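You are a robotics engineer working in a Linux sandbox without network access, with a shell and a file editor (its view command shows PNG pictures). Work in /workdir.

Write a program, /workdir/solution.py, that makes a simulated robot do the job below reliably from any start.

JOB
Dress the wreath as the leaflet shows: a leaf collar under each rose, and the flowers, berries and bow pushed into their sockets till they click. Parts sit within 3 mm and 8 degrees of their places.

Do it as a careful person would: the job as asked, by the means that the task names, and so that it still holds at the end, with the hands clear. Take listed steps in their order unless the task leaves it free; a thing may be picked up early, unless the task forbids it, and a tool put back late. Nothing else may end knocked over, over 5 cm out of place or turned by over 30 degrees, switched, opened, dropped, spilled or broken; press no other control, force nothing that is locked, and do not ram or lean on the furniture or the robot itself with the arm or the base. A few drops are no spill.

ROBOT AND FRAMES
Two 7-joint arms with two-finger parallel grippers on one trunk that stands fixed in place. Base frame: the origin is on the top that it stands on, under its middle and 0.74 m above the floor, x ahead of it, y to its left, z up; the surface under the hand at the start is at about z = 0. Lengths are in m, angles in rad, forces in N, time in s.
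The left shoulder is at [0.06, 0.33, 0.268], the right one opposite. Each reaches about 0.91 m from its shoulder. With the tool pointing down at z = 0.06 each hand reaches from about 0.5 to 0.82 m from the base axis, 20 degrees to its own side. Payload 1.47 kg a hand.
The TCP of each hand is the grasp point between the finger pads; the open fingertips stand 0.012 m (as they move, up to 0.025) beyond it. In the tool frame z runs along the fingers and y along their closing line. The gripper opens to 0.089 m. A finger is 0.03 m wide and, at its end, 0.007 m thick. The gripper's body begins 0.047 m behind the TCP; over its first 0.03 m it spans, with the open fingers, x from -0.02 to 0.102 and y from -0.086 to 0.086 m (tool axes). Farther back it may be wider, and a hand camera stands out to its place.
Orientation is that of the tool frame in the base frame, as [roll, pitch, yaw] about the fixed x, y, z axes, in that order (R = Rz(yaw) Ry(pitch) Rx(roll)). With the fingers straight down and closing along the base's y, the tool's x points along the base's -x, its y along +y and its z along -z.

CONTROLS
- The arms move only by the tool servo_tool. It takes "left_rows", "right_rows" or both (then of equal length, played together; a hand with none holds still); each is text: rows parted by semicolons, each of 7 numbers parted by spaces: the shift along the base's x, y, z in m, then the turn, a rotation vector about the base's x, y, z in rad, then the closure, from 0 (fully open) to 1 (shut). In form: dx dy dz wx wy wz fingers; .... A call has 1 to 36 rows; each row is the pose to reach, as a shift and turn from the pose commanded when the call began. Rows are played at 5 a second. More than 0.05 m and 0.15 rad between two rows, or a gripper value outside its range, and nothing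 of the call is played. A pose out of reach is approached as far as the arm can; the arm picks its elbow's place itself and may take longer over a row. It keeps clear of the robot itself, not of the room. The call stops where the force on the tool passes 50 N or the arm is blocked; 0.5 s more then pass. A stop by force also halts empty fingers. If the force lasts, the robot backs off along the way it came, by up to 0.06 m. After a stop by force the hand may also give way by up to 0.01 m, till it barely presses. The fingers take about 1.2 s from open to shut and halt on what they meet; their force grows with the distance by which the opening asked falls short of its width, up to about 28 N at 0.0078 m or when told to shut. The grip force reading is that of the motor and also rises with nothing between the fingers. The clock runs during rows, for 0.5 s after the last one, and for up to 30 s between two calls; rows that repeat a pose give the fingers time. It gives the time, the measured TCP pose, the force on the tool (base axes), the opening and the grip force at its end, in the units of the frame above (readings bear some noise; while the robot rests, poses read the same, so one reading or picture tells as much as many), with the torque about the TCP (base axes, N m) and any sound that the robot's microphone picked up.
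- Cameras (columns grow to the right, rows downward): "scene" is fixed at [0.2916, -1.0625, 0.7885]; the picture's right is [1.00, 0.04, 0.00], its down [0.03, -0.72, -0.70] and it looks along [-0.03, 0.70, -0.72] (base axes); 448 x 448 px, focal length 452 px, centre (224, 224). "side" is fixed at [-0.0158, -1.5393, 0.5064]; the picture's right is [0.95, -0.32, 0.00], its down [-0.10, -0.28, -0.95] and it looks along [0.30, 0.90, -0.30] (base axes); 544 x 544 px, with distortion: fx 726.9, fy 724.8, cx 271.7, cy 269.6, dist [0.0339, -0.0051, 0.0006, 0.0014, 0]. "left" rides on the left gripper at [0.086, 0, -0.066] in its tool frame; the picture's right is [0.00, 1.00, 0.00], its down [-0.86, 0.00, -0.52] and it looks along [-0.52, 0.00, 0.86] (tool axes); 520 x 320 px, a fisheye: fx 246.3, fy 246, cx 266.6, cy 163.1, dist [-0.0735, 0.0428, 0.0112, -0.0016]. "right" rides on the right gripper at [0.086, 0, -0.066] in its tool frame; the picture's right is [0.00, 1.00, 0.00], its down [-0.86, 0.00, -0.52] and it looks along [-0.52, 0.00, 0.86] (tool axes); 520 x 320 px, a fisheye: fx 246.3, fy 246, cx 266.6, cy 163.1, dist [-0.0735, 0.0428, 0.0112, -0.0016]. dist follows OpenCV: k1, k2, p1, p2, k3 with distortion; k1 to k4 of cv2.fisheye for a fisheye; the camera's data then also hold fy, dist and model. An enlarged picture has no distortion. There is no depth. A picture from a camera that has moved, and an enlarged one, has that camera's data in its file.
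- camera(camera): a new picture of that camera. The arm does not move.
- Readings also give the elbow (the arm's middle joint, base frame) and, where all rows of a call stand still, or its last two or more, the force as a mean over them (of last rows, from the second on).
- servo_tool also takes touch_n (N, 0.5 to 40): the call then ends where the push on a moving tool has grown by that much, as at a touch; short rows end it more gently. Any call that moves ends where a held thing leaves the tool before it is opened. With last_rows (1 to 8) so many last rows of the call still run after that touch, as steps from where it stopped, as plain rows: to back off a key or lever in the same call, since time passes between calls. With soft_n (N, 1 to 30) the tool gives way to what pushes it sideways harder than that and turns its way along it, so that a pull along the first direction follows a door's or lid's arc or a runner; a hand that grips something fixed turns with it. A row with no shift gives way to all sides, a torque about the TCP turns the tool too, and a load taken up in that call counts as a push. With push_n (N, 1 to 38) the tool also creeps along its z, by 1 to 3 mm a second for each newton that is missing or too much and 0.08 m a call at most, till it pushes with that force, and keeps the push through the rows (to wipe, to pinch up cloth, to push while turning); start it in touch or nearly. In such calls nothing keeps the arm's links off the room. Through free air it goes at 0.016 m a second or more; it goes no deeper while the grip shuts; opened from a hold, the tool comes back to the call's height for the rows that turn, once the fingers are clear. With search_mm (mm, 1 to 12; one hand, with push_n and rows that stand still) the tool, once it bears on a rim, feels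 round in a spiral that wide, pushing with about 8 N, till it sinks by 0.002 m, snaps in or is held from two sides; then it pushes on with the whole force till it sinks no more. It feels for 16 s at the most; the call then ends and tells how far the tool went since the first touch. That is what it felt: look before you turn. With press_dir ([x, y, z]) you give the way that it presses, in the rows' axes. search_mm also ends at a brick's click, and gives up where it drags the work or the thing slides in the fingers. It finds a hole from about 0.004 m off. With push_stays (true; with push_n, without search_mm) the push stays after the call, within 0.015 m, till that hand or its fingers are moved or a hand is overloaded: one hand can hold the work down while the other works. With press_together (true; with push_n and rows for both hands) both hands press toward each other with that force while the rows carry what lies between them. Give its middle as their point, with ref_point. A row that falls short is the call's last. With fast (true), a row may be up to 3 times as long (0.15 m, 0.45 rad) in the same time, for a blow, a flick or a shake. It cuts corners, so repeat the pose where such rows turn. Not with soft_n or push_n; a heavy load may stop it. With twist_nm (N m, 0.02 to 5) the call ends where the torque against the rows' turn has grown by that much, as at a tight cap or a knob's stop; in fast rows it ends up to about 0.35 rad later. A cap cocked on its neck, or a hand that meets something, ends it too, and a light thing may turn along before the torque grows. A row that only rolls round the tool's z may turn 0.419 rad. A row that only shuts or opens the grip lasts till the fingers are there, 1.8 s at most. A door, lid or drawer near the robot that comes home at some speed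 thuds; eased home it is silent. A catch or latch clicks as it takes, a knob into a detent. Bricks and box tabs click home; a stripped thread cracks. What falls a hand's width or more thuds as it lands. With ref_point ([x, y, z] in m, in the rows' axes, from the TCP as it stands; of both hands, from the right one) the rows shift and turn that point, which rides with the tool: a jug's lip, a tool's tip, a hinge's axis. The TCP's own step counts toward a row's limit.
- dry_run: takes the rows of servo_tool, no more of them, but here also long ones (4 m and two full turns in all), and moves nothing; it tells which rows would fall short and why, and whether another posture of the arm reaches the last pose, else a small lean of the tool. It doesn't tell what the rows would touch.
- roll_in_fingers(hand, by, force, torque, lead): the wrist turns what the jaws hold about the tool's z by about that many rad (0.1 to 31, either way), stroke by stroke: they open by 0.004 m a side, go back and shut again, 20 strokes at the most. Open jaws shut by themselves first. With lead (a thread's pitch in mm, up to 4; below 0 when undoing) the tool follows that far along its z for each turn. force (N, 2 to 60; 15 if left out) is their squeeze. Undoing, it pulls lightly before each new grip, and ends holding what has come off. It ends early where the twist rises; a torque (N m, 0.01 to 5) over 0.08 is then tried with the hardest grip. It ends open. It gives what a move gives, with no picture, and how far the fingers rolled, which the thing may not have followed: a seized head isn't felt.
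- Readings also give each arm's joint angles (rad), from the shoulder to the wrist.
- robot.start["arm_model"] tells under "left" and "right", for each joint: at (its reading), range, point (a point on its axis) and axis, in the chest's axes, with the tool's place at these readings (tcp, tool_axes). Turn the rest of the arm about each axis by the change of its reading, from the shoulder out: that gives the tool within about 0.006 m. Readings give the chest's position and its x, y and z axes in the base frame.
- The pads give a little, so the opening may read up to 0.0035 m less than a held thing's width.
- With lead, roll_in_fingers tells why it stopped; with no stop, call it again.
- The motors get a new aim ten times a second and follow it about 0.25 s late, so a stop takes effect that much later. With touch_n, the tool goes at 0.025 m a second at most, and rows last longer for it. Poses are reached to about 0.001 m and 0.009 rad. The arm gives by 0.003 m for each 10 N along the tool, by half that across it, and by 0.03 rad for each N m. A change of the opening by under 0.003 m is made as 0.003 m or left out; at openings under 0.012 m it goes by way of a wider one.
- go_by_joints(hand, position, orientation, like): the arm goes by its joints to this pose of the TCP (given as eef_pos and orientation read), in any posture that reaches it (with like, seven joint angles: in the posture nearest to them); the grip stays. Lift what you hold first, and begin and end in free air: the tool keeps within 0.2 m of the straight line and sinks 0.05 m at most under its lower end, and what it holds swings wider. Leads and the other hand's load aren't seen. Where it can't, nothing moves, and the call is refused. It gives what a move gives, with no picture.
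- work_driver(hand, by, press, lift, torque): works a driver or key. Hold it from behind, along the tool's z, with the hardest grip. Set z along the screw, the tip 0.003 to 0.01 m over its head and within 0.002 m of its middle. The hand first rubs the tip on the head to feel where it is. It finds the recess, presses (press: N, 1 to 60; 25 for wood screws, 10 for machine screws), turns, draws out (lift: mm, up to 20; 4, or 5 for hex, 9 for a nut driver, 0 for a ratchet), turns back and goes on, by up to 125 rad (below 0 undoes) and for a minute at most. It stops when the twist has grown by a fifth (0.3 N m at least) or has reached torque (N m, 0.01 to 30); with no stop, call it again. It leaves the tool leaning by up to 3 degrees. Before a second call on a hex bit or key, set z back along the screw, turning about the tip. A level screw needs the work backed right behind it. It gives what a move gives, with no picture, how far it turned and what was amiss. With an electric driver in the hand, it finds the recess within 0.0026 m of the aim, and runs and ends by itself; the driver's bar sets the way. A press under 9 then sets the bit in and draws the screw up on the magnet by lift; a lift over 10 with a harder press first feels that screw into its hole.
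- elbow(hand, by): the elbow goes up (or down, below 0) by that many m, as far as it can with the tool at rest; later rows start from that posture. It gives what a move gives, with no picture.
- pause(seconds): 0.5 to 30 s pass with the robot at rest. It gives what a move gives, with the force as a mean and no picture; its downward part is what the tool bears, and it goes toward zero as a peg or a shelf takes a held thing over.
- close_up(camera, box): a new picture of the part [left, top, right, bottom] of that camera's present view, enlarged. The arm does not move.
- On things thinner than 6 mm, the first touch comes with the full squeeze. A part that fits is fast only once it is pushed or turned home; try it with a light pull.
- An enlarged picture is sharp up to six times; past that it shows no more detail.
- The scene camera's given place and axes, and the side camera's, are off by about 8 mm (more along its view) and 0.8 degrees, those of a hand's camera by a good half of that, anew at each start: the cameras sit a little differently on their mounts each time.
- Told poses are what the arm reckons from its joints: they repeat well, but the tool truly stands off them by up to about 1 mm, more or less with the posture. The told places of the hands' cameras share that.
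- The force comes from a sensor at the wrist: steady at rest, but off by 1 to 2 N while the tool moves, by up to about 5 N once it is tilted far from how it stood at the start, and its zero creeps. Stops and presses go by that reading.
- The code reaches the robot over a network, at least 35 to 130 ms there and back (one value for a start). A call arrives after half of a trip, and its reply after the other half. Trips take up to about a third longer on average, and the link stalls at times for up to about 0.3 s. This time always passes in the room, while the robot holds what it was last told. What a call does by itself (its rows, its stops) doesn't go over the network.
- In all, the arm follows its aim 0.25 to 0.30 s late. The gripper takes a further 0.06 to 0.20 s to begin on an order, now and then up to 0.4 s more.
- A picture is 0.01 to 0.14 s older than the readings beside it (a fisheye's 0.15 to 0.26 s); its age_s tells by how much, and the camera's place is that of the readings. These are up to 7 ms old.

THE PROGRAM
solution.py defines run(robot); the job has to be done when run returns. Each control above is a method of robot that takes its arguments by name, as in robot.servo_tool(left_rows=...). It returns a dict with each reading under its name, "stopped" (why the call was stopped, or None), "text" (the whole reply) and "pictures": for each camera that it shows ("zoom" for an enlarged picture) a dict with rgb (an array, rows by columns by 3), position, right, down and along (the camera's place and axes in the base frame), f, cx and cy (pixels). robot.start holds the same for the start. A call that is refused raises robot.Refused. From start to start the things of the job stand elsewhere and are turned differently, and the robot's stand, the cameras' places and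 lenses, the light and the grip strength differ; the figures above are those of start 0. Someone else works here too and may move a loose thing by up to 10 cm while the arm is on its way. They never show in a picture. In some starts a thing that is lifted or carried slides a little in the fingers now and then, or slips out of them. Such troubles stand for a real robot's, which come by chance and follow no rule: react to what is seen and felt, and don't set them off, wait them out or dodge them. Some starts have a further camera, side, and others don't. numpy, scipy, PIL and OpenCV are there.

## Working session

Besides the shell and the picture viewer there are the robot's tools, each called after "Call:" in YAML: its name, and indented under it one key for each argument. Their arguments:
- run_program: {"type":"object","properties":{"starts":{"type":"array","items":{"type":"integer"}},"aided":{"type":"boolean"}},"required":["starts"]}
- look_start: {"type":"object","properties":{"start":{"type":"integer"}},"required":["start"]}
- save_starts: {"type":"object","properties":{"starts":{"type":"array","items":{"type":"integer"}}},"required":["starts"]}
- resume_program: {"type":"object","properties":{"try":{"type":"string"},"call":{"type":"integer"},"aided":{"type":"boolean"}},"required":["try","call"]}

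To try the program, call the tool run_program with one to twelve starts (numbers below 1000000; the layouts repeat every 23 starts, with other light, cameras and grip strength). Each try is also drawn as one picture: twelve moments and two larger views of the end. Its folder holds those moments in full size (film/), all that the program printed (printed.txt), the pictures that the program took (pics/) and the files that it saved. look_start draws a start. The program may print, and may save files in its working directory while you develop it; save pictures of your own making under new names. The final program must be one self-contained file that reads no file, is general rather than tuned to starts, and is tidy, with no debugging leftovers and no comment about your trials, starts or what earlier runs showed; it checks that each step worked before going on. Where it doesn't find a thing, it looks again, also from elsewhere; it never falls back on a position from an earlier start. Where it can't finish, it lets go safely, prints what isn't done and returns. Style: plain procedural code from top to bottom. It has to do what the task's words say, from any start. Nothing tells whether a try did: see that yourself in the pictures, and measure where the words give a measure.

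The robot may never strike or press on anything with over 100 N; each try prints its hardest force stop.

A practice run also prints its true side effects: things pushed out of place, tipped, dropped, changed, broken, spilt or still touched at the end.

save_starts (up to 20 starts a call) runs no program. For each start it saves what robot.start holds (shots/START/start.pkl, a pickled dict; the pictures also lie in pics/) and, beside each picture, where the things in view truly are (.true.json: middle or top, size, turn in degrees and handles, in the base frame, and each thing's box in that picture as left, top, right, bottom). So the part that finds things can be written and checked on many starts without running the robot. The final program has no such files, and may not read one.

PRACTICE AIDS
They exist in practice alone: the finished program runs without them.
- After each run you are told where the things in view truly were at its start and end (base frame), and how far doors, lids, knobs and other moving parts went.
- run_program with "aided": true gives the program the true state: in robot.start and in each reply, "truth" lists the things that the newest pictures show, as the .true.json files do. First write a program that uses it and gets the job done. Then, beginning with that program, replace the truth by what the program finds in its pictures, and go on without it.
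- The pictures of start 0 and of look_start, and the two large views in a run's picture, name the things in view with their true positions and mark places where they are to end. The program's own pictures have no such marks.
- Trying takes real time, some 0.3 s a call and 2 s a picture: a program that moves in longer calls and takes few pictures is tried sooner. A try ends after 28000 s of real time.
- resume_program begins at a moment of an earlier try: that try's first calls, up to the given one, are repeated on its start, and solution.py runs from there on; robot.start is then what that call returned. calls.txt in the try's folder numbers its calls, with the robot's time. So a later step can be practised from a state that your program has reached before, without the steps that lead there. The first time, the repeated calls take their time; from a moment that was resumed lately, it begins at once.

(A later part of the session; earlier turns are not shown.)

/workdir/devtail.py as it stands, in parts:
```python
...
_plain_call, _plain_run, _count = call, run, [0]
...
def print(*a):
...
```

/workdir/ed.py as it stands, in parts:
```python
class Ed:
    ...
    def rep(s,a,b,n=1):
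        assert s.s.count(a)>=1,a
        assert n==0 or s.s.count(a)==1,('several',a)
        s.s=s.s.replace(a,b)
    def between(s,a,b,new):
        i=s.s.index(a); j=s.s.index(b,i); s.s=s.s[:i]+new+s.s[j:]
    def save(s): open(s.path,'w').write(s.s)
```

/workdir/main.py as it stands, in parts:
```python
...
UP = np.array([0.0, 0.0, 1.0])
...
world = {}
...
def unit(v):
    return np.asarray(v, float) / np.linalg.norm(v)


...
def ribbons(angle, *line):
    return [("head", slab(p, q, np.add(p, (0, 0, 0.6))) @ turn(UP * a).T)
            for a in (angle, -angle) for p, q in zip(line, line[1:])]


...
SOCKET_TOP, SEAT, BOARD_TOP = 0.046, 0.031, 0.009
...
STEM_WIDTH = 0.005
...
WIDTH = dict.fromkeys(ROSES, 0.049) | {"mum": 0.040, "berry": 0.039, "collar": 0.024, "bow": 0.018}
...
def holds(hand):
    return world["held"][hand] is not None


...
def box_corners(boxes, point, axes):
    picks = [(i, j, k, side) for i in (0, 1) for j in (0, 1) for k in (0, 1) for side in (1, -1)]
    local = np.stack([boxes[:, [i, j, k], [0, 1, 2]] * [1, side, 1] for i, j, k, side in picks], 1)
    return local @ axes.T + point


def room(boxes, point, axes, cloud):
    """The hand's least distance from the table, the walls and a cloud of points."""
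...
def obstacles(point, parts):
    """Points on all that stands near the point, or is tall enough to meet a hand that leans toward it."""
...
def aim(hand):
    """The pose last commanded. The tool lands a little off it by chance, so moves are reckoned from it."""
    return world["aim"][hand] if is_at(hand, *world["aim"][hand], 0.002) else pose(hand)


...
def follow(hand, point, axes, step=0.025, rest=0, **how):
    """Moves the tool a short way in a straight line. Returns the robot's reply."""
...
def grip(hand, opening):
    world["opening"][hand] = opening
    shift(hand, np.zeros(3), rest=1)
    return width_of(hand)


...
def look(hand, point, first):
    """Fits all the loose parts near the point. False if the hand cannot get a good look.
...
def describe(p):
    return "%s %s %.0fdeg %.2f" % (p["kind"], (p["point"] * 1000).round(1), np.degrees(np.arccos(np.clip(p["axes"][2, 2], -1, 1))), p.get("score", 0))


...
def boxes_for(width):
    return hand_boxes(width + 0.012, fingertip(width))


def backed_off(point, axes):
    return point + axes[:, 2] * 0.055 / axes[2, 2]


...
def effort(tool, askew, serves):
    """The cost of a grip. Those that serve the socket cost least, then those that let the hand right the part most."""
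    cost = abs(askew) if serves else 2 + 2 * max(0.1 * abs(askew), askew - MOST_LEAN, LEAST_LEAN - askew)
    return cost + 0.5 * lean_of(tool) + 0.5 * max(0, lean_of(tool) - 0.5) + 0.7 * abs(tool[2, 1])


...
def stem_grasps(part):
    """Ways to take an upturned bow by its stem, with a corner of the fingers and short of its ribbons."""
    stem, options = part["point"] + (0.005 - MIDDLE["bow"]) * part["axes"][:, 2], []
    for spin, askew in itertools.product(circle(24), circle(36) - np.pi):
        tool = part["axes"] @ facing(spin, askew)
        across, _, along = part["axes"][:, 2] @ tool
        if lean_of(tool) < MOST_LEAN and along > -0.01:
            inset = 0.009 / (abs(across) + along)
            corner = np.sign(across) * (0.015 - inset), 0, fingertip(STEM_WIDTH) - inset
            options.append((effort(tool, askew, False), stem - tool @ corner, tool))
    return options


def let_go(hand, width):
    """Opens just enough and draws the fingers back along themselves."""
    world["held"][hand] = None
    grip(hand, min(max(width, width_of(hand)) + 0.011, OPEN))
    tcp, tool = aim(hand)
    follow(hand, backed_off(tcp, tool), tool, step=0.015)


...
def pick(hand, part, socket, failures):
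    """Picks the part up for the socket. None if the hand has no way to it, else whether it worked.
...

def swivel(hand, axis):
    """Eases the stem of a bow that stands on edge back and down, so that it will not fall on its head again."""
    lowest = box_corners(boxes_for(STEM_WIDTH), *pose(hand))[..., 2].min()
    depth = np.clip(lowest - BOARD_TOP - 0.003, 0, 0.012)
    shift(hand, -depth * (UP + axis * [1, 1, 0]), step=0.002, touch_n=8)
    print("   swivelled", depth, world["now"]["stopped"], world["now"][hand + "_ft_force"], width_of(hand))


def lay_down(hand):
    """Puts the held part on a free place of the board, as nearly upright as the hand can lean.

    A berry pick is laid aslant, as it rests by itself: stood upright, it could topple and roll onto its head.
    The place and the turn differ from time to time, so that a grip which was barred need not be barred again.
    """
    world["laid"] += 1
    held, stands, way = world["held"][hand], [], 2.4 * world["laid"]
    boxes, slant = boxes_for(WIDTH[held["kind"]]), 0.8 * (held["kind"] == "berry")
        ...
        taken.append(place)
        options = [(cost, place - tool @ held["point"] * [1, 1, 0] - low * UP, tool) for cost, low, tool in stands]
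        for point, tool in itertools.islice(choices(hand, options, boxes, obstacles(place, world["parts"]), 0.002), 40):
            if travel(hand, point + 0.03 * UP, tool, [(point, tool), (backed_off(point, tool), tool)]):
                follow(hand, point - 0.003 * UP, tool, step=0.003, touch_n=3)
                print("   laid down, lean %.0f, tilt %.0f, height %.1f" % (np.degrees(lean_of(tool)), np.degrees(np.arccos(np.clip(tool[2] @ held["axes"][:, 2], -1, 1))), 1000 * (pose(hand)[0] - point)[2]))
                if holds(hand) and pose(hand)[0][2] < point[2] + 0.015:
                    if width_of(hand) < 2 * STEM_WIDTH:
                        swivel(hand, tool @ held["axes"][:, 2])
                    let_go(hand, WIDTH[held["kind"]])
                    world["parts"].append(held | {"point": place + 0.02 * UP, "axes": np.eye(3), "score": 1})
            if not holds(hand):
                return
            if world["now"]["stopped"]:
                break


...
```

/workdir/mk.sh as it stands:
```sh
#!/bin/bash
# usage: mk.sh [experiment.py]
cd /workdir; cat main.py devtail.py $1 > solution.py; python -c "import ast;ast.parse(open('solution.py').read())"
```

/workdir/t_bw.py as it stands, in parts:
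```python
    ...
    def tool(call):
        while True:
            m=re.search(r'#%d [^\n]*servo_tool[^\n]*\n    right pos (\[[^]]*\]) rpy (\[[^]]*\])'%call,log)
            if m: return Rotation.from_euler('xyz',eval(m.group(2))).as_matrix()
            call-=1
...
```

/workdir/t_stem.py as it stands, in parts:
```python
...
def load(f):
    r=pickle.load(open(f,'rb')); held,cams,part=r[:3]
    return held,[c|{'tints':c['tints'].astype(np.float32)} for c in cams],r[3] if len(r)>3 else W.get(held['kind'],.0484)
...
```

```bash
cd /workdir; ls runs | tail -4; cut -c1-260 runs/049_start62/out.txt; echo; cut -c1-260 runs/050_start62/out.txt; grep -n "lay_down" -A3 runs/049_start62/log.txt | grep -v go_by | cut -c1-260 | head -80
```

```text
047_start73
048_start62
049_start62
050_start62
#1141    look right ['bow [395.6  97.2  14.7] 178deg 1.75']
#1141    !!! trial 0 bow [395.6  97.2  14.7] 178deg 1.75
#1144    grasp lean 39 askew 140 room 19.3
#1146    reached [-0.4 -0.1  0. ]
#1147    width 0.0036 [1.2, -1.0, 0.6]
#1155    laid down, lean 63, tilt 77, height 2.1
#1156    swivelled 0.012 stopped in row 9 (right hand): the force on the tool changed by as much as was asked; the commanded pose now lies on the row's line, as far along as the tool got [0.8, -0.5, 0.7] 0.0033
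#1168    look right ['bow [211.4  68.3  16. ] 177deg 1.68']
#1168    !!! trial 1 bow [211.4  68.3  16. ] 177deg 1.68
#1171    grasp lean 37 askew 140 room 23.8
#1173    reached [-0.3 -0.3  0.3]
#1174    width 0.0033 [0.9, -1.1, 0.6]
#1183    laid down, lean 63, tilt 77, height 4.7
#1184    swivelled 0.012 stopped in row 7 (right hand): the force on the tool changed by as much as was asked; the commanded pose now lies on the row's line, as far along as the tool got [0.5, -1.2, 0.6] 0.0033
#1196    look right ['bow [300.3  26.3  38.9] 23deg 1.48']
#1196    !!! trial 2 bow [300.3  26.3  38.9] 23deg 1.48

#1186    look right []
33:#1149 1853.0 lay_down>travel servo_tool {'right_rows': '4 rows, last 0.00000 0.00000 0.09487 0.00000 0.00000 0.00000 1.00000'}
34-    right pos [0.3988, 0.0939, 0.1858] rpy [-3.105, 0.675, -0.49] F [0.8, -1.4, 0.6] T [0.14, 0.09, -0.09] w 0.0033 q [0.609, 0.456, 0.044, 1.635, 0.618, 1.375, 0.929]
36-    right pos [0.4197, -0.1984, 0.2499] rpy [3.14, 0.004, -0.004] F [1.4, -0.7, 0.6] T [0.1, 0.25, -0.02] w 0.0033 q [0.353, -0.3, -0.002, 2.285, -0.002, 1.162, 0.356]
38-    right pos [0.3591, -0.0991, 0.171] rpy [2.655, -0.361, -0.115] F [1.0, -1.2, 0.0] T [0.14, 0.15, -0.06] w 0.0033 q [0.873, -0.031, 0.08, 2.292, -0.553, 1.237, 1.438]
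40-    right pos [0.2653, 0.0422, 0.1366] rpy [-3.138, -1.101, -0.264] F [0.6, -1.2, 0.5] T [0.11, 0.14, 0.1] w 0.0033 q [1.475, 0.237, 0.077, 2.295, -1.121, 1.33, 2.538]
41:#1153 1859.0 lay_down>travel dry_run {'right_rows': '3 rows, last -0.10438 0.02797 -0.02957 0.00000 0.00000 0.00000 1.00000'}
42:#1154 1862.1 lay_down>travel servo_tool {'right_rows': '12 rows, last 0.00000 0.00000 -0.05457 0.00000 0.00000 0.00000 1.00000', 'touch_n': 6}
43-    right pos [0.2655, 0.0415, 0.082] rpy [-3.138, -1.099, -0.266] F [0.8, -0.9, 0.5] T [0.08, 0.15, 0.05] w 0.0033 q [1.508, 0.38, 0.031, 2.276, -1.155, 1.267, 2.649]
44:#1155 1865.2 lay_down servo_tool {'right_rows': '12 rows, last 0.00000 0.00000 -0.03300 0.00000 0.00000 0.00000 1.00000', 'touch_n': 3}
45-    right pos [0.2655, 0.0415, 0.0543] rpy [-3.14, -1.099, -0.264] F [0.7, -1.0, 1.2] T [0.11, 0.23, 0.07] w 0.0033 q [1.504, 0.459, 0.03, 2.255, -1.178, 1.243, 2.704]
46-    | stopped in row 12 (right hand): the force on the tool changed by as much as was asked; the commanded pose now lies on the row's line, as far along as the tool got
47-  >>>    laid down, lean 63, tilt 77, height 2.1
48:#1156 1867.6 lay_down>swivel>shift servo_tool {'right_rows': '9 rows, last -0.01131 0.00301 -0.01200 0.00000 0.00000 0.00000 1.00000', 'touch_n': 8}
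49-    right pos [0.2559, 0.0468, 0.0487] rpy [-3.127, -1.11, -0.27] F [0.8, -0.5, 0.7] T [0.06, 0.18, 0.0] w 0.0033 q [1.524, 0.492, 0.04, 2.231, -1.171, 1.264, 2.726]
50-    | stopped in row 9 (right hand): the force on the tool changed by as much as was asked; the commanded pose now lies on the row's line, as far along as the tool got
51-  >>>    swivelled 0.012 stopped in row 9 (right hand): the force on the tool changed by as much as was asked; the commanded pose now lies on the row's line, as far along as the tool got [0.8, -0.5, 0.7] 0.0033
52:#1157 1869.2 lay_down>let_go>grip>shift servo_tool {'right_rows': '2 rows, last 0.00000 0.00000 0.00000 0.00000 0.00000 0.00000 0.67342'}
53-    right pos [0.2558, 0.0469, 0.0487] rpy [-3.127, -1.11, -0.27] F [0.6, -0.5, 1.0] T [0.07, 0.19, 0.0] w 0.0288 q [1.524, 0.492, 0.04, 2.231, -1.171, 1.264, 2.726]
54:#1158 1871.6 lay_down>let_go servo_tool {'right_rows': '9 rows, last -0.10726 0.02781 0.05500 0.00000 0.00000 0.00000 0.67342'}
55-    right pos [0.1487, 0.0742, 0.1038] rpy [-3.127, -1.11, -0.27] F [1.1, -1.2, 0.3] T [0.09, 0.13, 0.08] w 0.0291 q [1.662, 0.445, 0.175, 2.096, -0.958, 1.501, 2.658]
56-#1159 1873.4 look>look>views_of>open_wide servo_tool {'right_rows': '3 rows, last 0.00000 0.00000 0.01118 0.00000 0.00000 0.00000 0.00000'}
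57-    right pos [0.1489, 0.0739, 0.1151] rpy [-3.126, -1.11, -0.27] F [0.8, -1.0, 0.4] T [0.08, 0.12, 0.06] w 0.0888 q [1.66, 0.417, 0.178, 2.1, -0.951, 1.513, 2.639]
--
88:#1176 1902.1 lay_down>travel servo_tool {'right_rows': '4 rows, last 0.00000 0.00000 0.08303 0.00000 0.00000 0.00000 1.00000'}
89-    right pos [0.2132, 0.0697, 0.1746] rpy [-3.126, 0.644, 0.902] F [0.9, -1.3, 0.5] T [0.19, 0.1, -0.16] w 0.0033 q [1.086, 0.435, 0.04, 1.635, 0.134, 1.7, 0.204]
91-    right pos [0.2132, 0.0701, 0.2252] rpy [-3.124, 0.642, 0.904] F [0.7, -1.1, 0.8] T [0.19, 0.06, -0.13] w 0.0033 q [1.077, 0.396, 0.049, 1.545, 0.136, 1.827, 0.222]
93-    right pos [0.2843, 0.0116, 0.1832] rpy [2.402, -0.234, 0.232] F [0.9, -1.0, 0.4] T [0.14, 0.14, -0.07] w 0.0033 q [1.286, 0.265, -0.002, 1.916, -0.503, 1.569, 1.306]
95-    right pos [0.3046, 0.0416, 0.1831] rpy [-3.14, -1.101, -0.26] F [1.2, -1.1, 0.2] T [0.09, 0.14, 0.06] w 0.0033 q [1.422, 0.131, 0.031, 2.292, -1.155, 1.312, 2.403]
97-    right pos [0.3048, 0.0422, 0.1334] rpy [-3.14, -1.101, -0.26] F [0.7, -1.0, 0.7] T [0.1, 0.15, 0.07] w 0.0033 q [1.414, 0.251, 0.033, 2.29, -1.196, 1.265, 2.515]
98:#1181 1908.2 lay_down>travel dry_run {'right_rows': '3 rows, last -0.10438 0.02797 -0.02724 0.00000 0.00000 0.00000 1.00000'}
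99:#1182 1911.4 lay_down>travel servo_tool {'right_rows': '12 rows, last 0.00000 0.00000 -0.05224 0.00000 0.00000 0.00000 1.00000', 'touch_n': 6}
100-    right pos [0.3053, 0.0413, 0.0806] rpy [3.141, -1.1, -0.26] F [0.9, -1.1, 0.6] T [0.1, 0.18, 0.07] w 0.0033 q [1.407, 0.391, 0.031, 2.269, -1.243, 1.222, 2.63]
101:#1183 1914.1 lay_down servo_tool {'right_rows': '11 rows, last 0.00000 0.00000 -0.03300 0.00000 0.00000 0.00000 1.00000', 'touch_n': 3}
102-    right pos [0.3051, 0.0414, 0.0556] rpy [3.141, -1.1, -0.26] F [0.8, -1.3, 1.1] T [0.14, 0.17, 0.14] w 0.0033 q [1.405, 0.463, 0.03, 2.248, -1.264, 1.206, 2.683]
103-    | stopped in row 11 (right hand): the force on the tool changed by as much as was asked; the commanded pose now lies on the row's line, as far along as the tool got
104-  >>>    laid down, lean 63, tilt 77, height 4.7
105:#1184 1916.1 lay_down>swivel>shift servo_tool {'right_rows': '9 rows, last -0.01131 0.00299 -0.01200 0.00000 0.00000 0.00000 1.00000', 'touch_n': 8}
106-    right pos [0.2975, 0.0452, 0.0518] rpy [-3.131, -1.11, -0.268] F [0.5, -1.2, 0.6] T [0.1, 0.14, 0.1] w 0.0033 q [1.421, 0.483, 0.038, 2.232, -1.257, 1.223, 2.7]
107-    | stopped in row 7 (right hand): the force on the tool changed by as much as was asked; the commanded pose now lies on the row's line, as far along as the tool got
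108-  >>>    swivelled 0.012 stopped in row 7 (right hand): the force on the tool changed by as much as was asked; the commanded pose now lies on the row's line, as far along as the tool got [0.5, -1.2, 0.6] 0.0033
109:#1185 1917.5 lay_down>let_go>grip>shift servo_tool {'right_rows': '2 rows, last 0.00000 0.00000 0.00000 0.00000 0.00000 0.00000 0.67342'}
110-    right pos [0.2976, 0.0451, 0.0517] rpy [-3.131, -1.11, -0.268] F [0.5, -0.9, 0.5] T [0.08, 0.13, 0.06] w 0.0288 q [1.421, 0.483, 0.038, 2.232, -1.257, 1.223, 2.7]
111:#1186 1920.0 lay_down>let_go servo_tool {'right_rows': '9 rows, last -0.10718 0.02807 0.05500 0.00000 0.00000 0.00000 0.67342'}
112-    right pos [0.1903, 0.0736, 0.1066] rpy [-3.129, -1.109, -0.269] F [1.2, -0.9, 0.7] T [0.09, 0.19, 0.03] w 0.0288 q [1.56, 0.414, 0.18, 2.138, -1.03, 1.452, 2.63]
113-#1187 1921.7 look>look>views_of>open_wide servo_tool {'right_rows': '3 rows, last 0.00000 0.00000 0.00799 0.00000 0.00000 0.00000 0.00000'}
114-    right pos [0.1907, 0.073, 0.1141] rpy [-3.131, -1.109, -0.269] F [0.6, -1.0, 0.8] T [0.1, 0.16, 0.07] w 0.0888 q [1.559, 0.394, 0.182, 2.143, -1.025, 1.459, 2.618]
```

```bash
cd /workdir && cat > /tmp/e.py <<'E'
from ed import Ed
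e = Ed('main.py')
e.between('def swivel(hand, axis):', 'def lay_down(hand):', '''def ease_down(hand):
    """Frees the stem of a bow that stands on edge. It sinks onto its stem, leaning on the fingertips as they draw back.

    If it fell freely, it would go on over onto its head.
    """
    (tcp, tool), boxes = aim(hand), boxes_for(STEM_WIDTH)
    back, cloud = -unit(tool[:, 2] * [1, 1, 0]), obstacles(tcp, world["parts"])
    low = tcp + (box_corners(boxes, tcp, tool)[..., 2].min() - BOARD_TOP - 0.004) * (back - UP)
    world["held"][hand] = None
    grip(hand, STEM_WIDTH + 0.008)
    for point in (low, low + 0.04 * back):
        if not world["now"]["stopped"] and room(boxes, point, tool, cloud) > 0.002:
            follow(hand, point, tool, step=0.003, touch_n=4)
            print("   eased", (point - tcp).round(3), world["now"]["stopped"])
    follow(hand, backed_off(tcp, tool), tool, step=0.015)


''')
e.rep('''                        swivel(hand, tool @ held["axes"][:, 2])
                    let_go(hand, WIDTH[held["kind"]])
''', '''                        ease_down(hand)
                    else:
                        let_go(hand, WIDTH[held["kind"]])
''')
e.save()
E
python - < /tmp/e.py; sed -i "s/'    print(\"   swivelled\"'/'            print(\"   eased\"'/" strip.py; cat ed.py; grep -n "def ease_down" -A22 main.py
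cat > x.py <<'E'


def run(robot):
    world.update(_pickle.load(open("/workdir/runs/047_start62/ck_1082.pkl", "rb")), robot=robot)
    world["now"].update(robot.start)
    _count[0] = 1082
    world["laid"] = int(_time.time()) % 50
    where = [p for p in world["parts"] if p["kind"] == "bow"][0]["point"]
    for n in range(3):
        look("right", where, 0.2 * n)
        part = [p for p in world["parts"] if p["kind"] == "bow"][0]
        print("   !!! trial", n, describe(part))
        if part["axes"][2, 2] > 0.5:
            break
        pick("right", part, 0, 0.001)
        if holds("right"):
            print("   !!! held", world["held"]["right"]["axes"].round(2).tolist())
            lay_down("right")
        where = [p for p in world["parts"] if p["kind"] == "bow"][0]["point"] if not world["fallen"] else world["fallen"][1]
        print("   !!! laid at", where.round(3))
        world["fallen"] = None
E
./mk.sh x.py
```

```text
class Ed:
    def __init__(s,path='main.py'): s.path=path; s.s=open(path).read()
    def rep(s,a,b,n=1):
        assert s.s.count(a)>=1,a
        assert n==0 or s.s.count(a)==1,('several',a)
        s.s=s.s.replace(a,b)
    def between(s,a,b,new):
        i=s.s.index(a); j=s.s.index(b,i); s.s=s.s[:i]+new+s.s[j:]
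    def save(s): open(s.path,'w').write(s.s)
1138:def ease_down(hand):
1139-    """Frees the stem of a bow that stands on edge. It sinks onto its stem, leaning on the fingertips as they draw back.
1140-
1141-    If it fell freely, it would go on over onto its head.
1142-    """
1143-    (tcp, tool), boxes = aim(hand), boxes_for(STEM_WIDTH)
1144-    back, cloud = -unit(tool[:, 2] * [1, 1, 0]), obstacles(tcp, world["parts"])
1145-    low = tcp + (box_corners(boxes, tcp, tool)[..., 2].min() - BOARD_TOP - 0.004) * (back - UP)
1146-    world["held"][hand] = None
1147-    grip(hand, STEM_WIDTH + 0.008)
1148-    for point in (low, low + 0.04 * back):
1149-        if not world["now"]["stopped"] and room(boxes, point, tool, cloud) > 0.002:
1150-            follow(hand, point, tool, step=0.003, touch_n=4)
1151-            print("   eased", (point - tcp).round(3), world["now"]["stopped"])
1152-    follow(hand, backed_off(tcp, tool), tool, step=0.015)
1153-
1154-
1155-def lay_down(hand):
1156-    """Puts the held part on a free place of the board, as nearly upright as the hand can lean.
1157-
1158-    A berry pick is laid aslant, as it rests by itself: stood upright, it could topple and roll onto its head.
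1159-    The place and the turn differ from time to time, so that a grip which was barred need not be barred again.
1160-    """
```

Call:
resume_program:
  try: "047_start62"
  call: 1082

```text
start 62: the program ran to its end; ended at 1868 s after 70 calls; force stops 0; side effects: none; picture: runs/051_start62/film.png
truly, at the start (base frame, m): leaf collar middle [0.141, 0.03, 0.013], turned 128.0 degrees; leaf collar middle [0.164, 0.156, 0.016], turned -46.0 degrees; leaf collar middle [0.286, 0.034, 0.016], turned -33.0 degrees; leaf collar middle [0.33, 0.152, 0.016], turned -39.0 degrees; leaf collar middle [0.484, 0.052, 0.016], turned 13.0 degrees; leaf collar middle [0.498, 0.234, 0.013], turned 23.0 degrees; yellow mum middle [0.19, -0.07, 0.031], turned -90.0 degrees; purple rose middle [0.511, -0.505, 0.023], turned -167.0 degrees; berry pick middle [0.274, -0.697, 0.019], turned -68.0 degrees; pink rose middle [0.486, -0.585, 0.032], turned 112.0 degrees; yellow mum middle [0.395, -0.048, 0.029], turned -3.0 degrees; cream rose middle [0.517, -0.715, 0.023], turned -39.0 degrees; berry pick middle [0.305, -0.442, 0.031], turned -149.0 degrees; cream rose middle [0.189, -0.643, 0.032], turned 176.0 degrees; yellow mum middle [0.19, -0.41, 0.031], turned -90.0 degrees; pink rose middle [0.346, -0.553, 0.032], turned -71.0 degrees
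truly, at the end (base frame, m): leaf collar middle [0.448, -0.292, 0.036], turned 122.0 degrees; leaf collar middle [0.367, -0.114, 0.036], turned -52.0 degrees; leaf collar middle [0.261, -0.35, 0.036], turned -107.0 degrees; leaf collar middle [0.448, -0.184, 0.036], turned -38.0 degrees; leaf collar middle [0.368, -0.363, 0.036], turned 17.0 degrees; leaf collar middle [0.26, -0.129, 0.036], turned 31.0 degrees; yellow mum middle [0.222, -0.312, 0.051], turned -107.0 degrees; purple rose middle [0.262, -0.35, 0.054], turned -149.0 degrees; berry pick middle [0.312, -0.111, 0.053], turned 10.0 degrees; pink rose middle [0.367, -0.115, 0.054], turned 66.0 degrees; yellow mum middle [0.221, -0.168, 0.051], turned -26.0 degrees; cream rose middle [0.448, -0.185, 0.054], turned -79.0 degrees; berry pick middle [0.313, -0.368, 0.053], turned -175.0 degrees; cream rose middle [0.449, -0.292, 0.054], turned 72.0 degrees; yellow mum middle [0.416, -0.337, 0.051], turned 37.0 degrees; pink rose middle [0.368, -0.364, 0.054], turned -135.0 degrees
#1091    !!! trial 0 bow [340.6  -2.9  14.6] 178deg 1.69
#1098    !!! held [[-0.77, 0.0, 0.64], [-0.0, -1.0, -0.0], [0.64, -0.01, 0.77]]
#1111    !!! laid at [0.329 0.07  0.029]
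#1123    !!! trial 1 bow [374.5  97.1  14.6] 177deg 1.78
#1130    !!! held [[-0.54, -0.54, 0.64], [0.7, -0.71, -0.0], [0.46, 0.45, 0.77]]
#1142    !!! laid at [0.309 0.03  0.029]
#1152    !!! trial 2 bow [220.   37.9  39.8] 24deg 1.50
```

```bash
cd /workdir && cut -c1-220 runs/051_start62/out.txt; grep -n "ease_down" -A1 runs/051_start62/log.txt | cut -c1-230; ls runs/051_start62/film runs/051_start62/pics | head -40; cat pics.py
```

```text
#1091    look right ['bow [340.6  -2.9  14.6] 178deg 1.69']
#1091    !!! trial 0 bow [340.6  -2.9  14.6] 178deg 1.69
#1094    grasp lean 38 askew 140 room 18.9
#1096    reached [-0.8  0.2 -0. ]
#1097    width 0.0033 [0.6, -1.2, 0.9]
#1098    !!! held [[-0.77, 0.0, 0.64], [-0.0, -1.0, -0.0], [0.64, -0.01, 0.77]]
#1107    laid down, lean 63, tilt 77, height 3.3
#1109    eased [-0.014 -0.008 -0.016] None
#1110    eased [-0.048 -0.028 -0.016] None
#1111    !!! laid at [0.329 0.07  0.029]
#1123    look right ['bow [374.5  97.1  14.6] 177deg 1.78']
#1123    !!! trial 1 bow [374.5  97.1  14.6] 177deg 1.78
#1126    grasp lean 38 askew 140 room 20.8
#1128    reached [-0.6  0.  -0.6]
#1129    width 0.0036 [0.8, -1.1, 0.8]
#1130    !!! held [[-0.54, -0.54, 0.64], [0.7, -0.71, -0.0], [0.46, 0.45, 0.77]]
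#1138    laid down, lean 63, tilt 77, height 5.5
#1140    eased [-0.019  0.005 -0.02 ] None
#1141    eased [-0.058  0.015 -0.02 ] None
#1142    !!! laid at [0.309 0.03  0.029]
#1152    look right ['bow [220.   37.9  39.8] 24deg 1.50']
#1152    !!! trial 2 bow [220.   37.9  39.8] 24deg 1.50
51:#1108 1792.3 lay_down>ease_down>grip>shift servo_tool {'right_rows': '2 rows, last 0.00000 0.00000 0.00000 0.00000 0.00000 0.00000 0.85360'}
52-    right pos [0.2903, 0.0472, 0.0534] rpy [-3.138, -1.098, 0.519] F [1.0, -1.4, 1.1] T [0.02, 0.23, 0.2] w 0.0129 q [1.211, 0.223, 0.077, 2.656, -2.251, 0.93, 2.901]
53:#1109 1794.6 lay_down>ease_down servo_tool {'right_rows': '8 rows, last -0.01384 -0.00799 -0.01598 0.00000 0.00000 0.00000 0.85360', 'touch_n': 4}
54-    right pos [0.2758, 0.0393, 0.0371] rpy [-3.14, -1.098, 0.52] F [1.1, -1.1, 0.9] T [0.03, 0.21, 0.17] w 0.0129 q [1.234, 0.269, 0.105, 2.677, -2.234, 0.99, 2.95]
--
56:#1110 1798.0 lay_down>ease_down servo_tool {'right_rows': '14 rows, last -0.03464 -0.02000 0.00000 0.00000 0.00000 0.00000 0.85360', 'touch_n': 4}
57-    right pos [0.2408, 0.019, 0.0374] rpy [-3.138, -1.098, 0.52] F [0.8, -1.2, 0.7] T [0.05, 0.16, 0.16] w 0.0129 q [1.286, 0.225, 0.171, 2.759, -2.129, 1.04, 2.969]
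--
59:#1111 1799.9 lay_down>ease_down servo_tool {'right_rows': '6 rows, last -0.04510 -0.02604 0.07098 0.00000 0.00000 0.00000 0.85360'}
60-    right pos [0.1958, -0.0064, 0.1085] rpy [-3.138, -1.098, 0.52] F [0.9, -0.7, 0.5] T [0.02, 0.16, 0.1] w 0.0129 q [1.358, -0.204, 0.269, 2.929, -1.792, 0.904, 2.707]
--
117:#1139 1847.5 lay_down>ease_down>grip>shift servo_tool {'right_rows': '2 rows, last 0.00000 0.00000 0.00000 0.00000 0.00000 0.00000 0.85360'}
118-    right pos [0.266, 0.0418, 0.0571] rpy [3.136, -1.101, -0.257] F [0.7, -0.7, 0.7] T [0.06, 0.16, 0.02] w 0.0129 q [1.515, 0.454, 0.017, 2.257, -1.175, 1.243, 2.695]
119:#1140 1850.1 lay_down>ease_down servo_tool {'right_rows': '10 rows, last -0.01892 0.00507 -0.01958 0.00000 0.00000 0.00000 0.85360', 'touch_n': 4}
120-    right pos [0.2463, 0.0464, 0.0379] rpy [3.138, -1.101, -0.257] F [0.8, -1.1, 1.0] T [0.11, 0.2, 0.08] w 0.0129 q [1.543, 0.518, 0.04, 2.22, -1.152, 1.258, 2.737]
--
122:#1141 1853.6 lay_down>ease_down servo_tool {'right_rows': '14 rows, last -0.03864 0.01035 0.00000 0.00000 0.00000 0.00000 0.85360', 'touch_n': 4}
123-    right pos [0.208, 0.057, 0.0373] rpy [3.136, -1.101, -0.257] F [0.8, -1.1, 1.3] T [0.13, 0.24, 0.07] w 0.0129 q [1.592, 0.548, 0.087, 2.168, -1.082, 1.319, 2.742]
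--
125:#1142 1855.4 lay_down>ease_down servo_tool {'right_rows': '6 rows, last -0.04683 0.01255 0.07458 0.00000 0.00000 0.00000 0.85360'}
126-    right pos [0.1614, 0.0691, 0.1117] rpy [3.136, -1.101, -0.255] F [0.8, -1.1, 0.4] T [0.09, 0.13, 0.07] w 0.0129 q [1.648, 0.401, 0.157, 2.129, -0.96, 1.48, 2.627]
runs/051_start62/film:
00_1749s.png
01_1749s.png
02_1749s.png
03_1843s.png
04_1843s.png
05_1843s.png
06_1843s.png
07_1843s.png
08_1843s.png
09_1868s.png
10_1868s.png
11_1868s.png

runs/051_start62/pics:
1151_zoom.json
1151_zoom.png
1154_zoom.json
1154_zoom.png
1157_zoom.json
1157_zoom.png
1160_zoom.json
1160_zoom.png
1186_zoom.json
1186_zoom.png
1189_zoom.json
1189_zoom.png
1192_zoom.json
1192_zoom.png
1216_zoom.json
1216_zoom.png
1219_zoom.json
1219_zoom.png
1222_zoom.json
1222_zoom.png
# python pics.py run_startS size cols call... : sheet of the program's pictures, by call number of log.txt
import sys,re,glob
from dv import *
def files(run):
    calls=[int(l.split()[0][1:]) for l in open(f'runs/{run}/log.txt') if re.match(r'#\d+ \S+ \S* ?(close_up|camera) ',l)]
    fs=sorted([f[:-4] for f in glob.glob(f'runs/{run}/pics/*.png') if not f.split('/')[-1].startswith('000_')],key=lambda f:int(f.split('/')[-1].split('_')[0]))
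    fs=fs[-len(calls):]
    return dict(zip(calls,fs))
if __name__=='__main__':
    F=files(sys.argv[1]); n=int(sys.argv[2]); rows=[]
    for a in sys.argv[4:]:
        lo,hi=(map(int,a.split('-')) if '-' in a else (int(a),int(a)))
        for c in [c for c in F if lo<=c<=hi]:
            o=pic(F[c])['rgb']; o=cv2.resize(o,(n*o.shape[1]//o.shape[0],n),interpolation=cv2.INTER_AREA); rows.append(label((255*(o/255.)**.7).astype(np.uint8),str(c)))
    sheet(rows,int(sys.argv[3]))
```

```bash
cd /workdir && cat > /tmp/e.py <<'E'
from ed import Ed
e = Ed('main.py')
e.rep('''    """Ways to take an upturned bow by its stem, with a corner of the fingers and short of its ribbons."""
''', '''    """Ways to take an upturned bow by its stem, with a corner of the fingers and short of its ribbons.

    The best are those that will stand it on the end of a loop, from where it tips toward its stem.
    """
''')
e.rep('''            options.append((effort(tool, askew, False), stem - tool @ corner, tool))
''', '''            options.append((effort(tool, askew, False) + 0.4 * abs(np.cos(spin)), stem - tool @ corner, tool))
''')
e.rep('''    """Frees the stem of a bow that stands on edge. It sinks onto its stem, leaning on the fingertips as they draw back.

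    If it fell freely, it would go on over onto its head.
''', '''    """Frees a bow that stands on edge. It sinks onto its stem, leaning on the fingertips as they draw back.

    If it fell freely, it would go on over onto its head.
''')
e.rep('low + 0.04 * back', 'low + 0.055 * back')
e.save()
E
python - < /tmp/e.py; ./mk.sh x.py
```

```text
(no output)
```

Call:
resume_program:
  try: "047_start62"
  call: 1082

```text
start 62: the program ran to its end; ended at 1818 s after 38 calls; force stops 0; side effects: none; picture: runs/052_start62/film.png
truly, at the start (base frame, m): leaf collar middle [0.141, 0.03, 0.013], turned 128.0 degrees; leaf collar middle [0.164, 0.156, 0.016], turned -46.0 degrees; leaf collar middle [0.286, 0.034, 0.016], turned -33.0 degrees; leaf collar middle [0.33, 0.152, 0.016], turned -39.0 degrees; leaf collar middle [0.484, 0.052, 0.016], turned 13.0 degrees; leaf collar middle [0.498, 0.234, 0.013], turned 23.0 degrees; yellow mum middle [0.19, -0.07, 0.031], turned -90.0 degrees; purple rose middle [0.511, -0.505, 0.023], turned -167.0 degrees; berry pick middle [0.274, -0.697, 0.019], turned -68.0 degrees; pink rose middle [0.486, -0.585, 0.032], turned 112.0 degrees; yellow mum middle [0.395, -0.048, 0.029], turned -3.0 degrees; cream rose middle [0.517, -0.715, 0.023], turned -39.0 degrees; berry pick middle [0.305, -0.442, 0.031], turned -149.0 degrees; cream rose middle [0.189, -0.643, 0.032], turned 176.0 degrees; yellow mum middle [0.19, -0.41, 0.031], turned -90.0 degrees; pink rose middle [0.346, -0.553, 0.032], turned -71.0 degrees
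truly, at the end (base frame, m): leaf collar middle [0.448, -0.292, 0.036], turned 122.0 degrees; leaf collar middle [0.367, -0.114, 0.036], turned -52.0 degrees; leaf collar middle [0.261, -0.35, 0.036], turned -107.0 degrees; leaf collar middle [0.448, -0.184, 0.036], turned -38.0 degrees; leaf collar middle [0.368, -0.363, 0.036], turned 17.0 degrees; leaf collar middle [0.26, -0.129, 0.036], turned 31.0 degrees; yellow mum middle [0.222, -0.312, 0.051], turned -107.0 degrees; purple rose middle [0.262, -0.35, 0.054], turned -149.0 degrees; berry pick middle [0.312, -0.111, 0.053], turned 10.0 degrees; pink rose middle [0.367, -0.115, 0.054], turned 66.0 degrees; yellow mum middle [0.221, -0.168, 0.051], turned -26.0 degrees; cream rose middle [0.448, -0.185, 0.054], turned -79.0 degrees; berry pick middle [0.313, -0.368, 0.053], turned -175.0 degrees; cream rose middle [0.449, -0.292, 0.054], turned 72.0 degrees; yellow mum middle [0.416, -0.337, 0.051], turned 37.0 degrees; pink rose middle [0.368, -0.364, 0.054], turned -135.0 degrees
#1091    !!! trial 0 bow [340.8  -2.7  15. ] 177deg 1.68
#1099    !!! held [[0.0, 0.77, 0.64], [-1.0, -0.0, 0.0], [0.0, -0.64, 0.77]]
#1109    !!! laid at [0.329 0.01  0.029]
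#1120    !!! trial 1 bow [262.4  38.4  38.3] 22deg 1.42
```

Call:
resume_program:
  try: "047_start62"
  call: 1082

```text
start 62: the program ran to its end; ended at 1818 s after 40 calls; force stops 0; side effects: none; picture: runs/053_start62/film.png
truly, at the start (base frame, m): leaf collar middle [0.141, 0.03, 0.013], turned 128.0 degrees; leaf collar middle [0.164, 0.156, 0.016], turned -46.0 degrees; leaf collar middle [0.286, 0.034, 0.016], turned -33.0 degrees; leaf collar middle [0.33, 0.152, 0.016], turned -39.0 degrees; leaf collar middle [0.484, 0.052, 0.016], turned 13.0 degrees; leaf collar middle [0.498, 0.234, 0.013], turned 23.0 degrees; yellow mum middle [0.19, -0.07, 0.031], turned -90.0 degrees; purple rose middle [0.511, -0.505, 0.023], turned -167.0 degrees; berry pick middle [0.274, -0.697, 0.019], turned -68.0 degrees; pink rose middle [0.486, -0.585, 0.032], turned 112.0 degrees; yellow mum middle [0.395, -0.048, 0.029], turned -3.0 degrees; cream rose middle [0.517, -0.715, 0.023], turned -39.0 degrees; berry pick middle [0.305, -0.442, 0.031], turned -149.0 degrees; cream rose middle [0.189, -0.643, 0.032], turned 176.0 degrees; yellow mum middle [0.19, -0.41, 0.031], turned -90.0 degrees; pink rose middle [0.346, -0.553, 0.032], turned -71.0 degrees
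truly, at the end (base frame, m): leaf collar middle [0.448, -0.292, 0.036], turned 122.0 degrees; leaf collar middle [0.367, -0.114, 0.036], turned -52.0 degrees; leaf collar middle [0.261, -0.35, 0.036], turned -107.0 degrees; leaf collar middle [0.448, -0.184, 0.036], turned -38.0 degrees; leaf collar middle [0.368, -0.363, 0.036], turned 17.0 degrees; leaf collar middle [0.26, -0.129, 0.036], turned 31.0 degrees; yellow mum middle [0.222, -0.312, 0.051], turned -107.0 degrees; purple rose middle [0.262, -0.35, 0.054], turned -149.0 degrees; berry pick middle [0.312, -0.111, 0.053], turned 10.0 degrees; pink rose middle [0.367, -0.115, 0.054], turned 66.0 degrees; yellow mum middle [0.221, -0.168, 0.051], turned -26.0 degrees; cream rose middle [0.448, -0.185, 0.054], turned -79.0 degrees; berry pick middle [0.313, -0.368, 0.053], turned -175.0 degrees; cream rose middle [0.449, -0.292, 0.054], turned 72.0 degrees; yellow mum middle [0.416, -0.337, 0.051], turned 37.0 degrees; pink rose middle [0.368, -0.364, 0.054], turned -135.0 degrees
#1091    !!! trial 0 bow [340.8  -2.7  15. ] 177deg 1.69
#1099    !!! held [[0.0, 0.77, 0.64], [-1.0, -0.0, 0.0], [0.0, -0.64, 0.77]]
#1110    !!! laid at [0.349 0.03  0.029]
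#1122    !!! trial 1 bow [289.   15.3  38.3] 24deg 1.43
```

Call:
resume_program:
  try: "047_start62"
  call: 1082

```text
start 62: the program ran to its end; ended at 1819 s after 39 calls; force stops 0; side effects: none; picture: runs/054_start62/film.png
truly, at the start (base frame, m): leaf collar middle [0.141, 0.03, 0.013], turned 128.0 degrees; leaf collar middle [0.164, 0.156, 0.016], turned -46.0 degrees; leaf collar middle [0.286, 0.034, 0.016], turned -33.0 degrees; leaf collar middle [0.33, 0.152, 0.016], turned -39.0 degrees; leaf collar middle [0.484, 0.052, 0.016], turned 13.0 degrees; leaf collar middle [0.498, 0.234, 0.013], turned 23.0 degrees; yellow mum middle [0.19, -0.07, 0.031], turned -90.0 degrees; purple rose middle [0.511, -0.505, 0.023], turned -167.0 degrees; berry pick middle [0.274, -0.697, 0.019], turned -68.0 degrees; pink rose middle [0.486, -0.585, 0.032], turned 112.0 degrees; yellow mum middle [0.395, -0.048, 0.029], turned -3.0 degrees; cream rose middle [0.517, -0.715, 0.023], turned -39.0 degrees; berry pick middle [0.305, -0.442, 0.031], turned -149.0 degrees; cream rose middle [0.189, -0.643, 0.032], turned 176.0 degrees; yellow mum middle [0.19, -0.41, 0.031], turned -90.0 degrees; pink rose middle [0.346, -0.553, 0.032], turned -71.0 degrees
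truly, at the end (base frame, m): leaf collar middle [0.448, -0.292, 0.036], turned 122.0 degrees; leaf collar middle [0.367, -0.114, 0.036], turned -52.0 degrees; leaf collar middle [0.261, -0.35, 0.036], turned -107.0 degrees; leaf collar middle [0.448, -0.184, 0.036], turned -38.0 degrees; leaf collar middle [0.368, -0.363, 0.036], turned 17.0 degrees; leaf collar middle [0.26, -0.129, 0.036], turned 31.0 degrees; yellow mum middle [0.222, -0.312, 0.051], turned -107.0 degrees; purple rose middle [0.262, -0.35, 0.054], turned -149.0 degrees; berry pick middle [0.312, -0.111, 0.053], turned 10.0 degrees; pink rose middle [0.367, -0.115, 0.054], turned 66.0 degrees; yellow mum middle [0.221, -0.168, 0.051], turned -26.0 degrees; cream rose middle [0.448, -0.185, 0.054], turned -79.0 degrees; berry pick middle [0.313, -0.368, 0.053], turned -175.0 degrees; cream rose middle [0.449, -0.292, 0.054], turned 72.0 degrees; yellow mum middle [0.416, -0.337, 0.051], turned 37.0 degrees; pink rose middle [0.368, -0.364, 0.054], turned -135.0 degrees
#1091    !!! trial 0 bow [340.6  -3.   14.9] 177deg 1.70
#1099    !!! held [[-0.0, 0.77, 0.64], [-1.0, -0.0, 0.0], [0.0, -0.64, 0.77]]
#1109    !!! laid at [0.329 0.07  0.029]
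#1121    !!! trial 1 bow [265.1  28.7  38.3] 24deg 1.46
```

```bash
cd /workdir && cp main.py old_main11.py && echo 'run = resume_from("047_start71/ck_788.pkl")' > x.py && ./mk.sh x.py && ls runs/047_start71/ck_788.pkl
```

```text
runs/047_start71/ck_788.pkl
```

Call:
resume_program:
  try: "047_start71"
  call: 788

```text
start 71: the program ran to its end; ended at 2187 s after 564 calls; force stops 0; side effects: none; picture: runs/055_start71/film.png
truly, at the start (base frame, m): leaf collar middle [0.203, 0.026, 0.016], turned -5.0 degrees; leaf collar middle [0.188, 0.156, 0.016], turned 22.0 degrees; leaf collar middle [0.317, 0.012, 0.016], turned -137.0 degrees; leaf collar middle [0.313, 0.162, 0.016], turned 53.0 degrees; leaf collar middle [0.45, 0.019, 0.016], turned -150.0 degrees; leaf collar middle [0.471, 0.209, 0.016], turned 22.0 degrees; yellow mum middle [0.19, -0.07, 0.031], turned -90.0 degrees; purple rose middle [0.522, -0.503, 0.023], turned -149.0 degrees; berry pick middle [0.341, -0.547, 0.031], turned 75.0 degrees; pink rose middle [0.465, -0.575, 0.034], turned -90.0 degrees; yellow mum middle [0.47, -0.07, 0.031], turned -90.0 degrees; cream rose middle [0.491, -0.686, 0.032], turned -90.0 degrees; berry pick middle [0.308, -0.503, 0.031], turned -87.0 degrees; cream rose middle [0.336, -0.587, 0.032], turned -117.0 degrees; yellow mum middle [0.191, -0.443, 0.029], turned 82.0 degrees; pink rose middle [0.321, -0.663, 0.025], turned -62.0 degrees
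truly, at the end (base frame, m): leaf collar middle [0.448, -0.291, 0.036], turned 9.0 degrees; leaf collar middle [0.367, -0.113, 0.036], turned 3.0 degrees; leaf collar middle [0.261, -0.349, 0.036], turned 108.0 degrees; leaf collar middle [0.448, -0.185, 0.036], turned 112.0 degrees; leaf collar middle [0.367, -0.363, 0.036], turned -152.0 degrees; leaf collar middle [0.261, -0.128, 0.036], turned 12.0 degrees; yellow mum middle [0.221, -0.31, 0.051], turned 144.0 degrees; purple rose middle [0.261, -0.348, 0.054], turned 32.0 degrees; berry pick middle [0.312, -0.109, 0.053], turned 105.0 degrees; pink rose middle [0.367, -0.363, 0.054], turned 179.0 degrees; yellow mum middle [0.415, -0.336, 0.051], turned 178.0 degrees; cream rose middle [0.448, -0.292, 0.054], turned 136.0 degrees; berry pick middle [0.313, -0.367, 0.053], turned -11.0 degrees; cream rose middle [0.448, -0.184, 0.054], turned -51.0 degrees; yellow mum middle [0.415, -0.14, 0.051], turned -64.0 degrees; pink rose middle [0.367, -0.114, 0.054], turned -117.0 degrees
#1352 left over []
```

```bash
cd /workdir && python strip.py && cp final.py solution.py && awk 'length>120' solution.py; grep -n "print\|open(\|import" solution.py; python -m pyflakes solution.py 2>&1 | head; python -c "import ast;ast.parse(open('solution.py').read())"; md5sum solution.py
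```

```text
10:import heapq
11:import itertools
13:import cv2
14:import numpy as np
15:from scipy.optimize import least_squares
16:from scipy.spatial.distance import cdist
17:from scipy.spatial.transform import Rotation
163:            print(f"The {held['kind']} slipped out of the {hand} hand.")
434:    """False for what is printed on the leaflet, belongs to the robot, or lies in the wreath or a part fitted to it."""
864:    """Places the leaflet by its six printed rings, which are dark round a light middle."""
1474:        print("The robot refused a call:", refusal)
1478:    print("Not done: " + ", ".join(left_over) if left_over else "The wreath is dressed.")
python3.13: No module named pyflakes
e33b951978361076c0d64f071afa355d  solution.py
```

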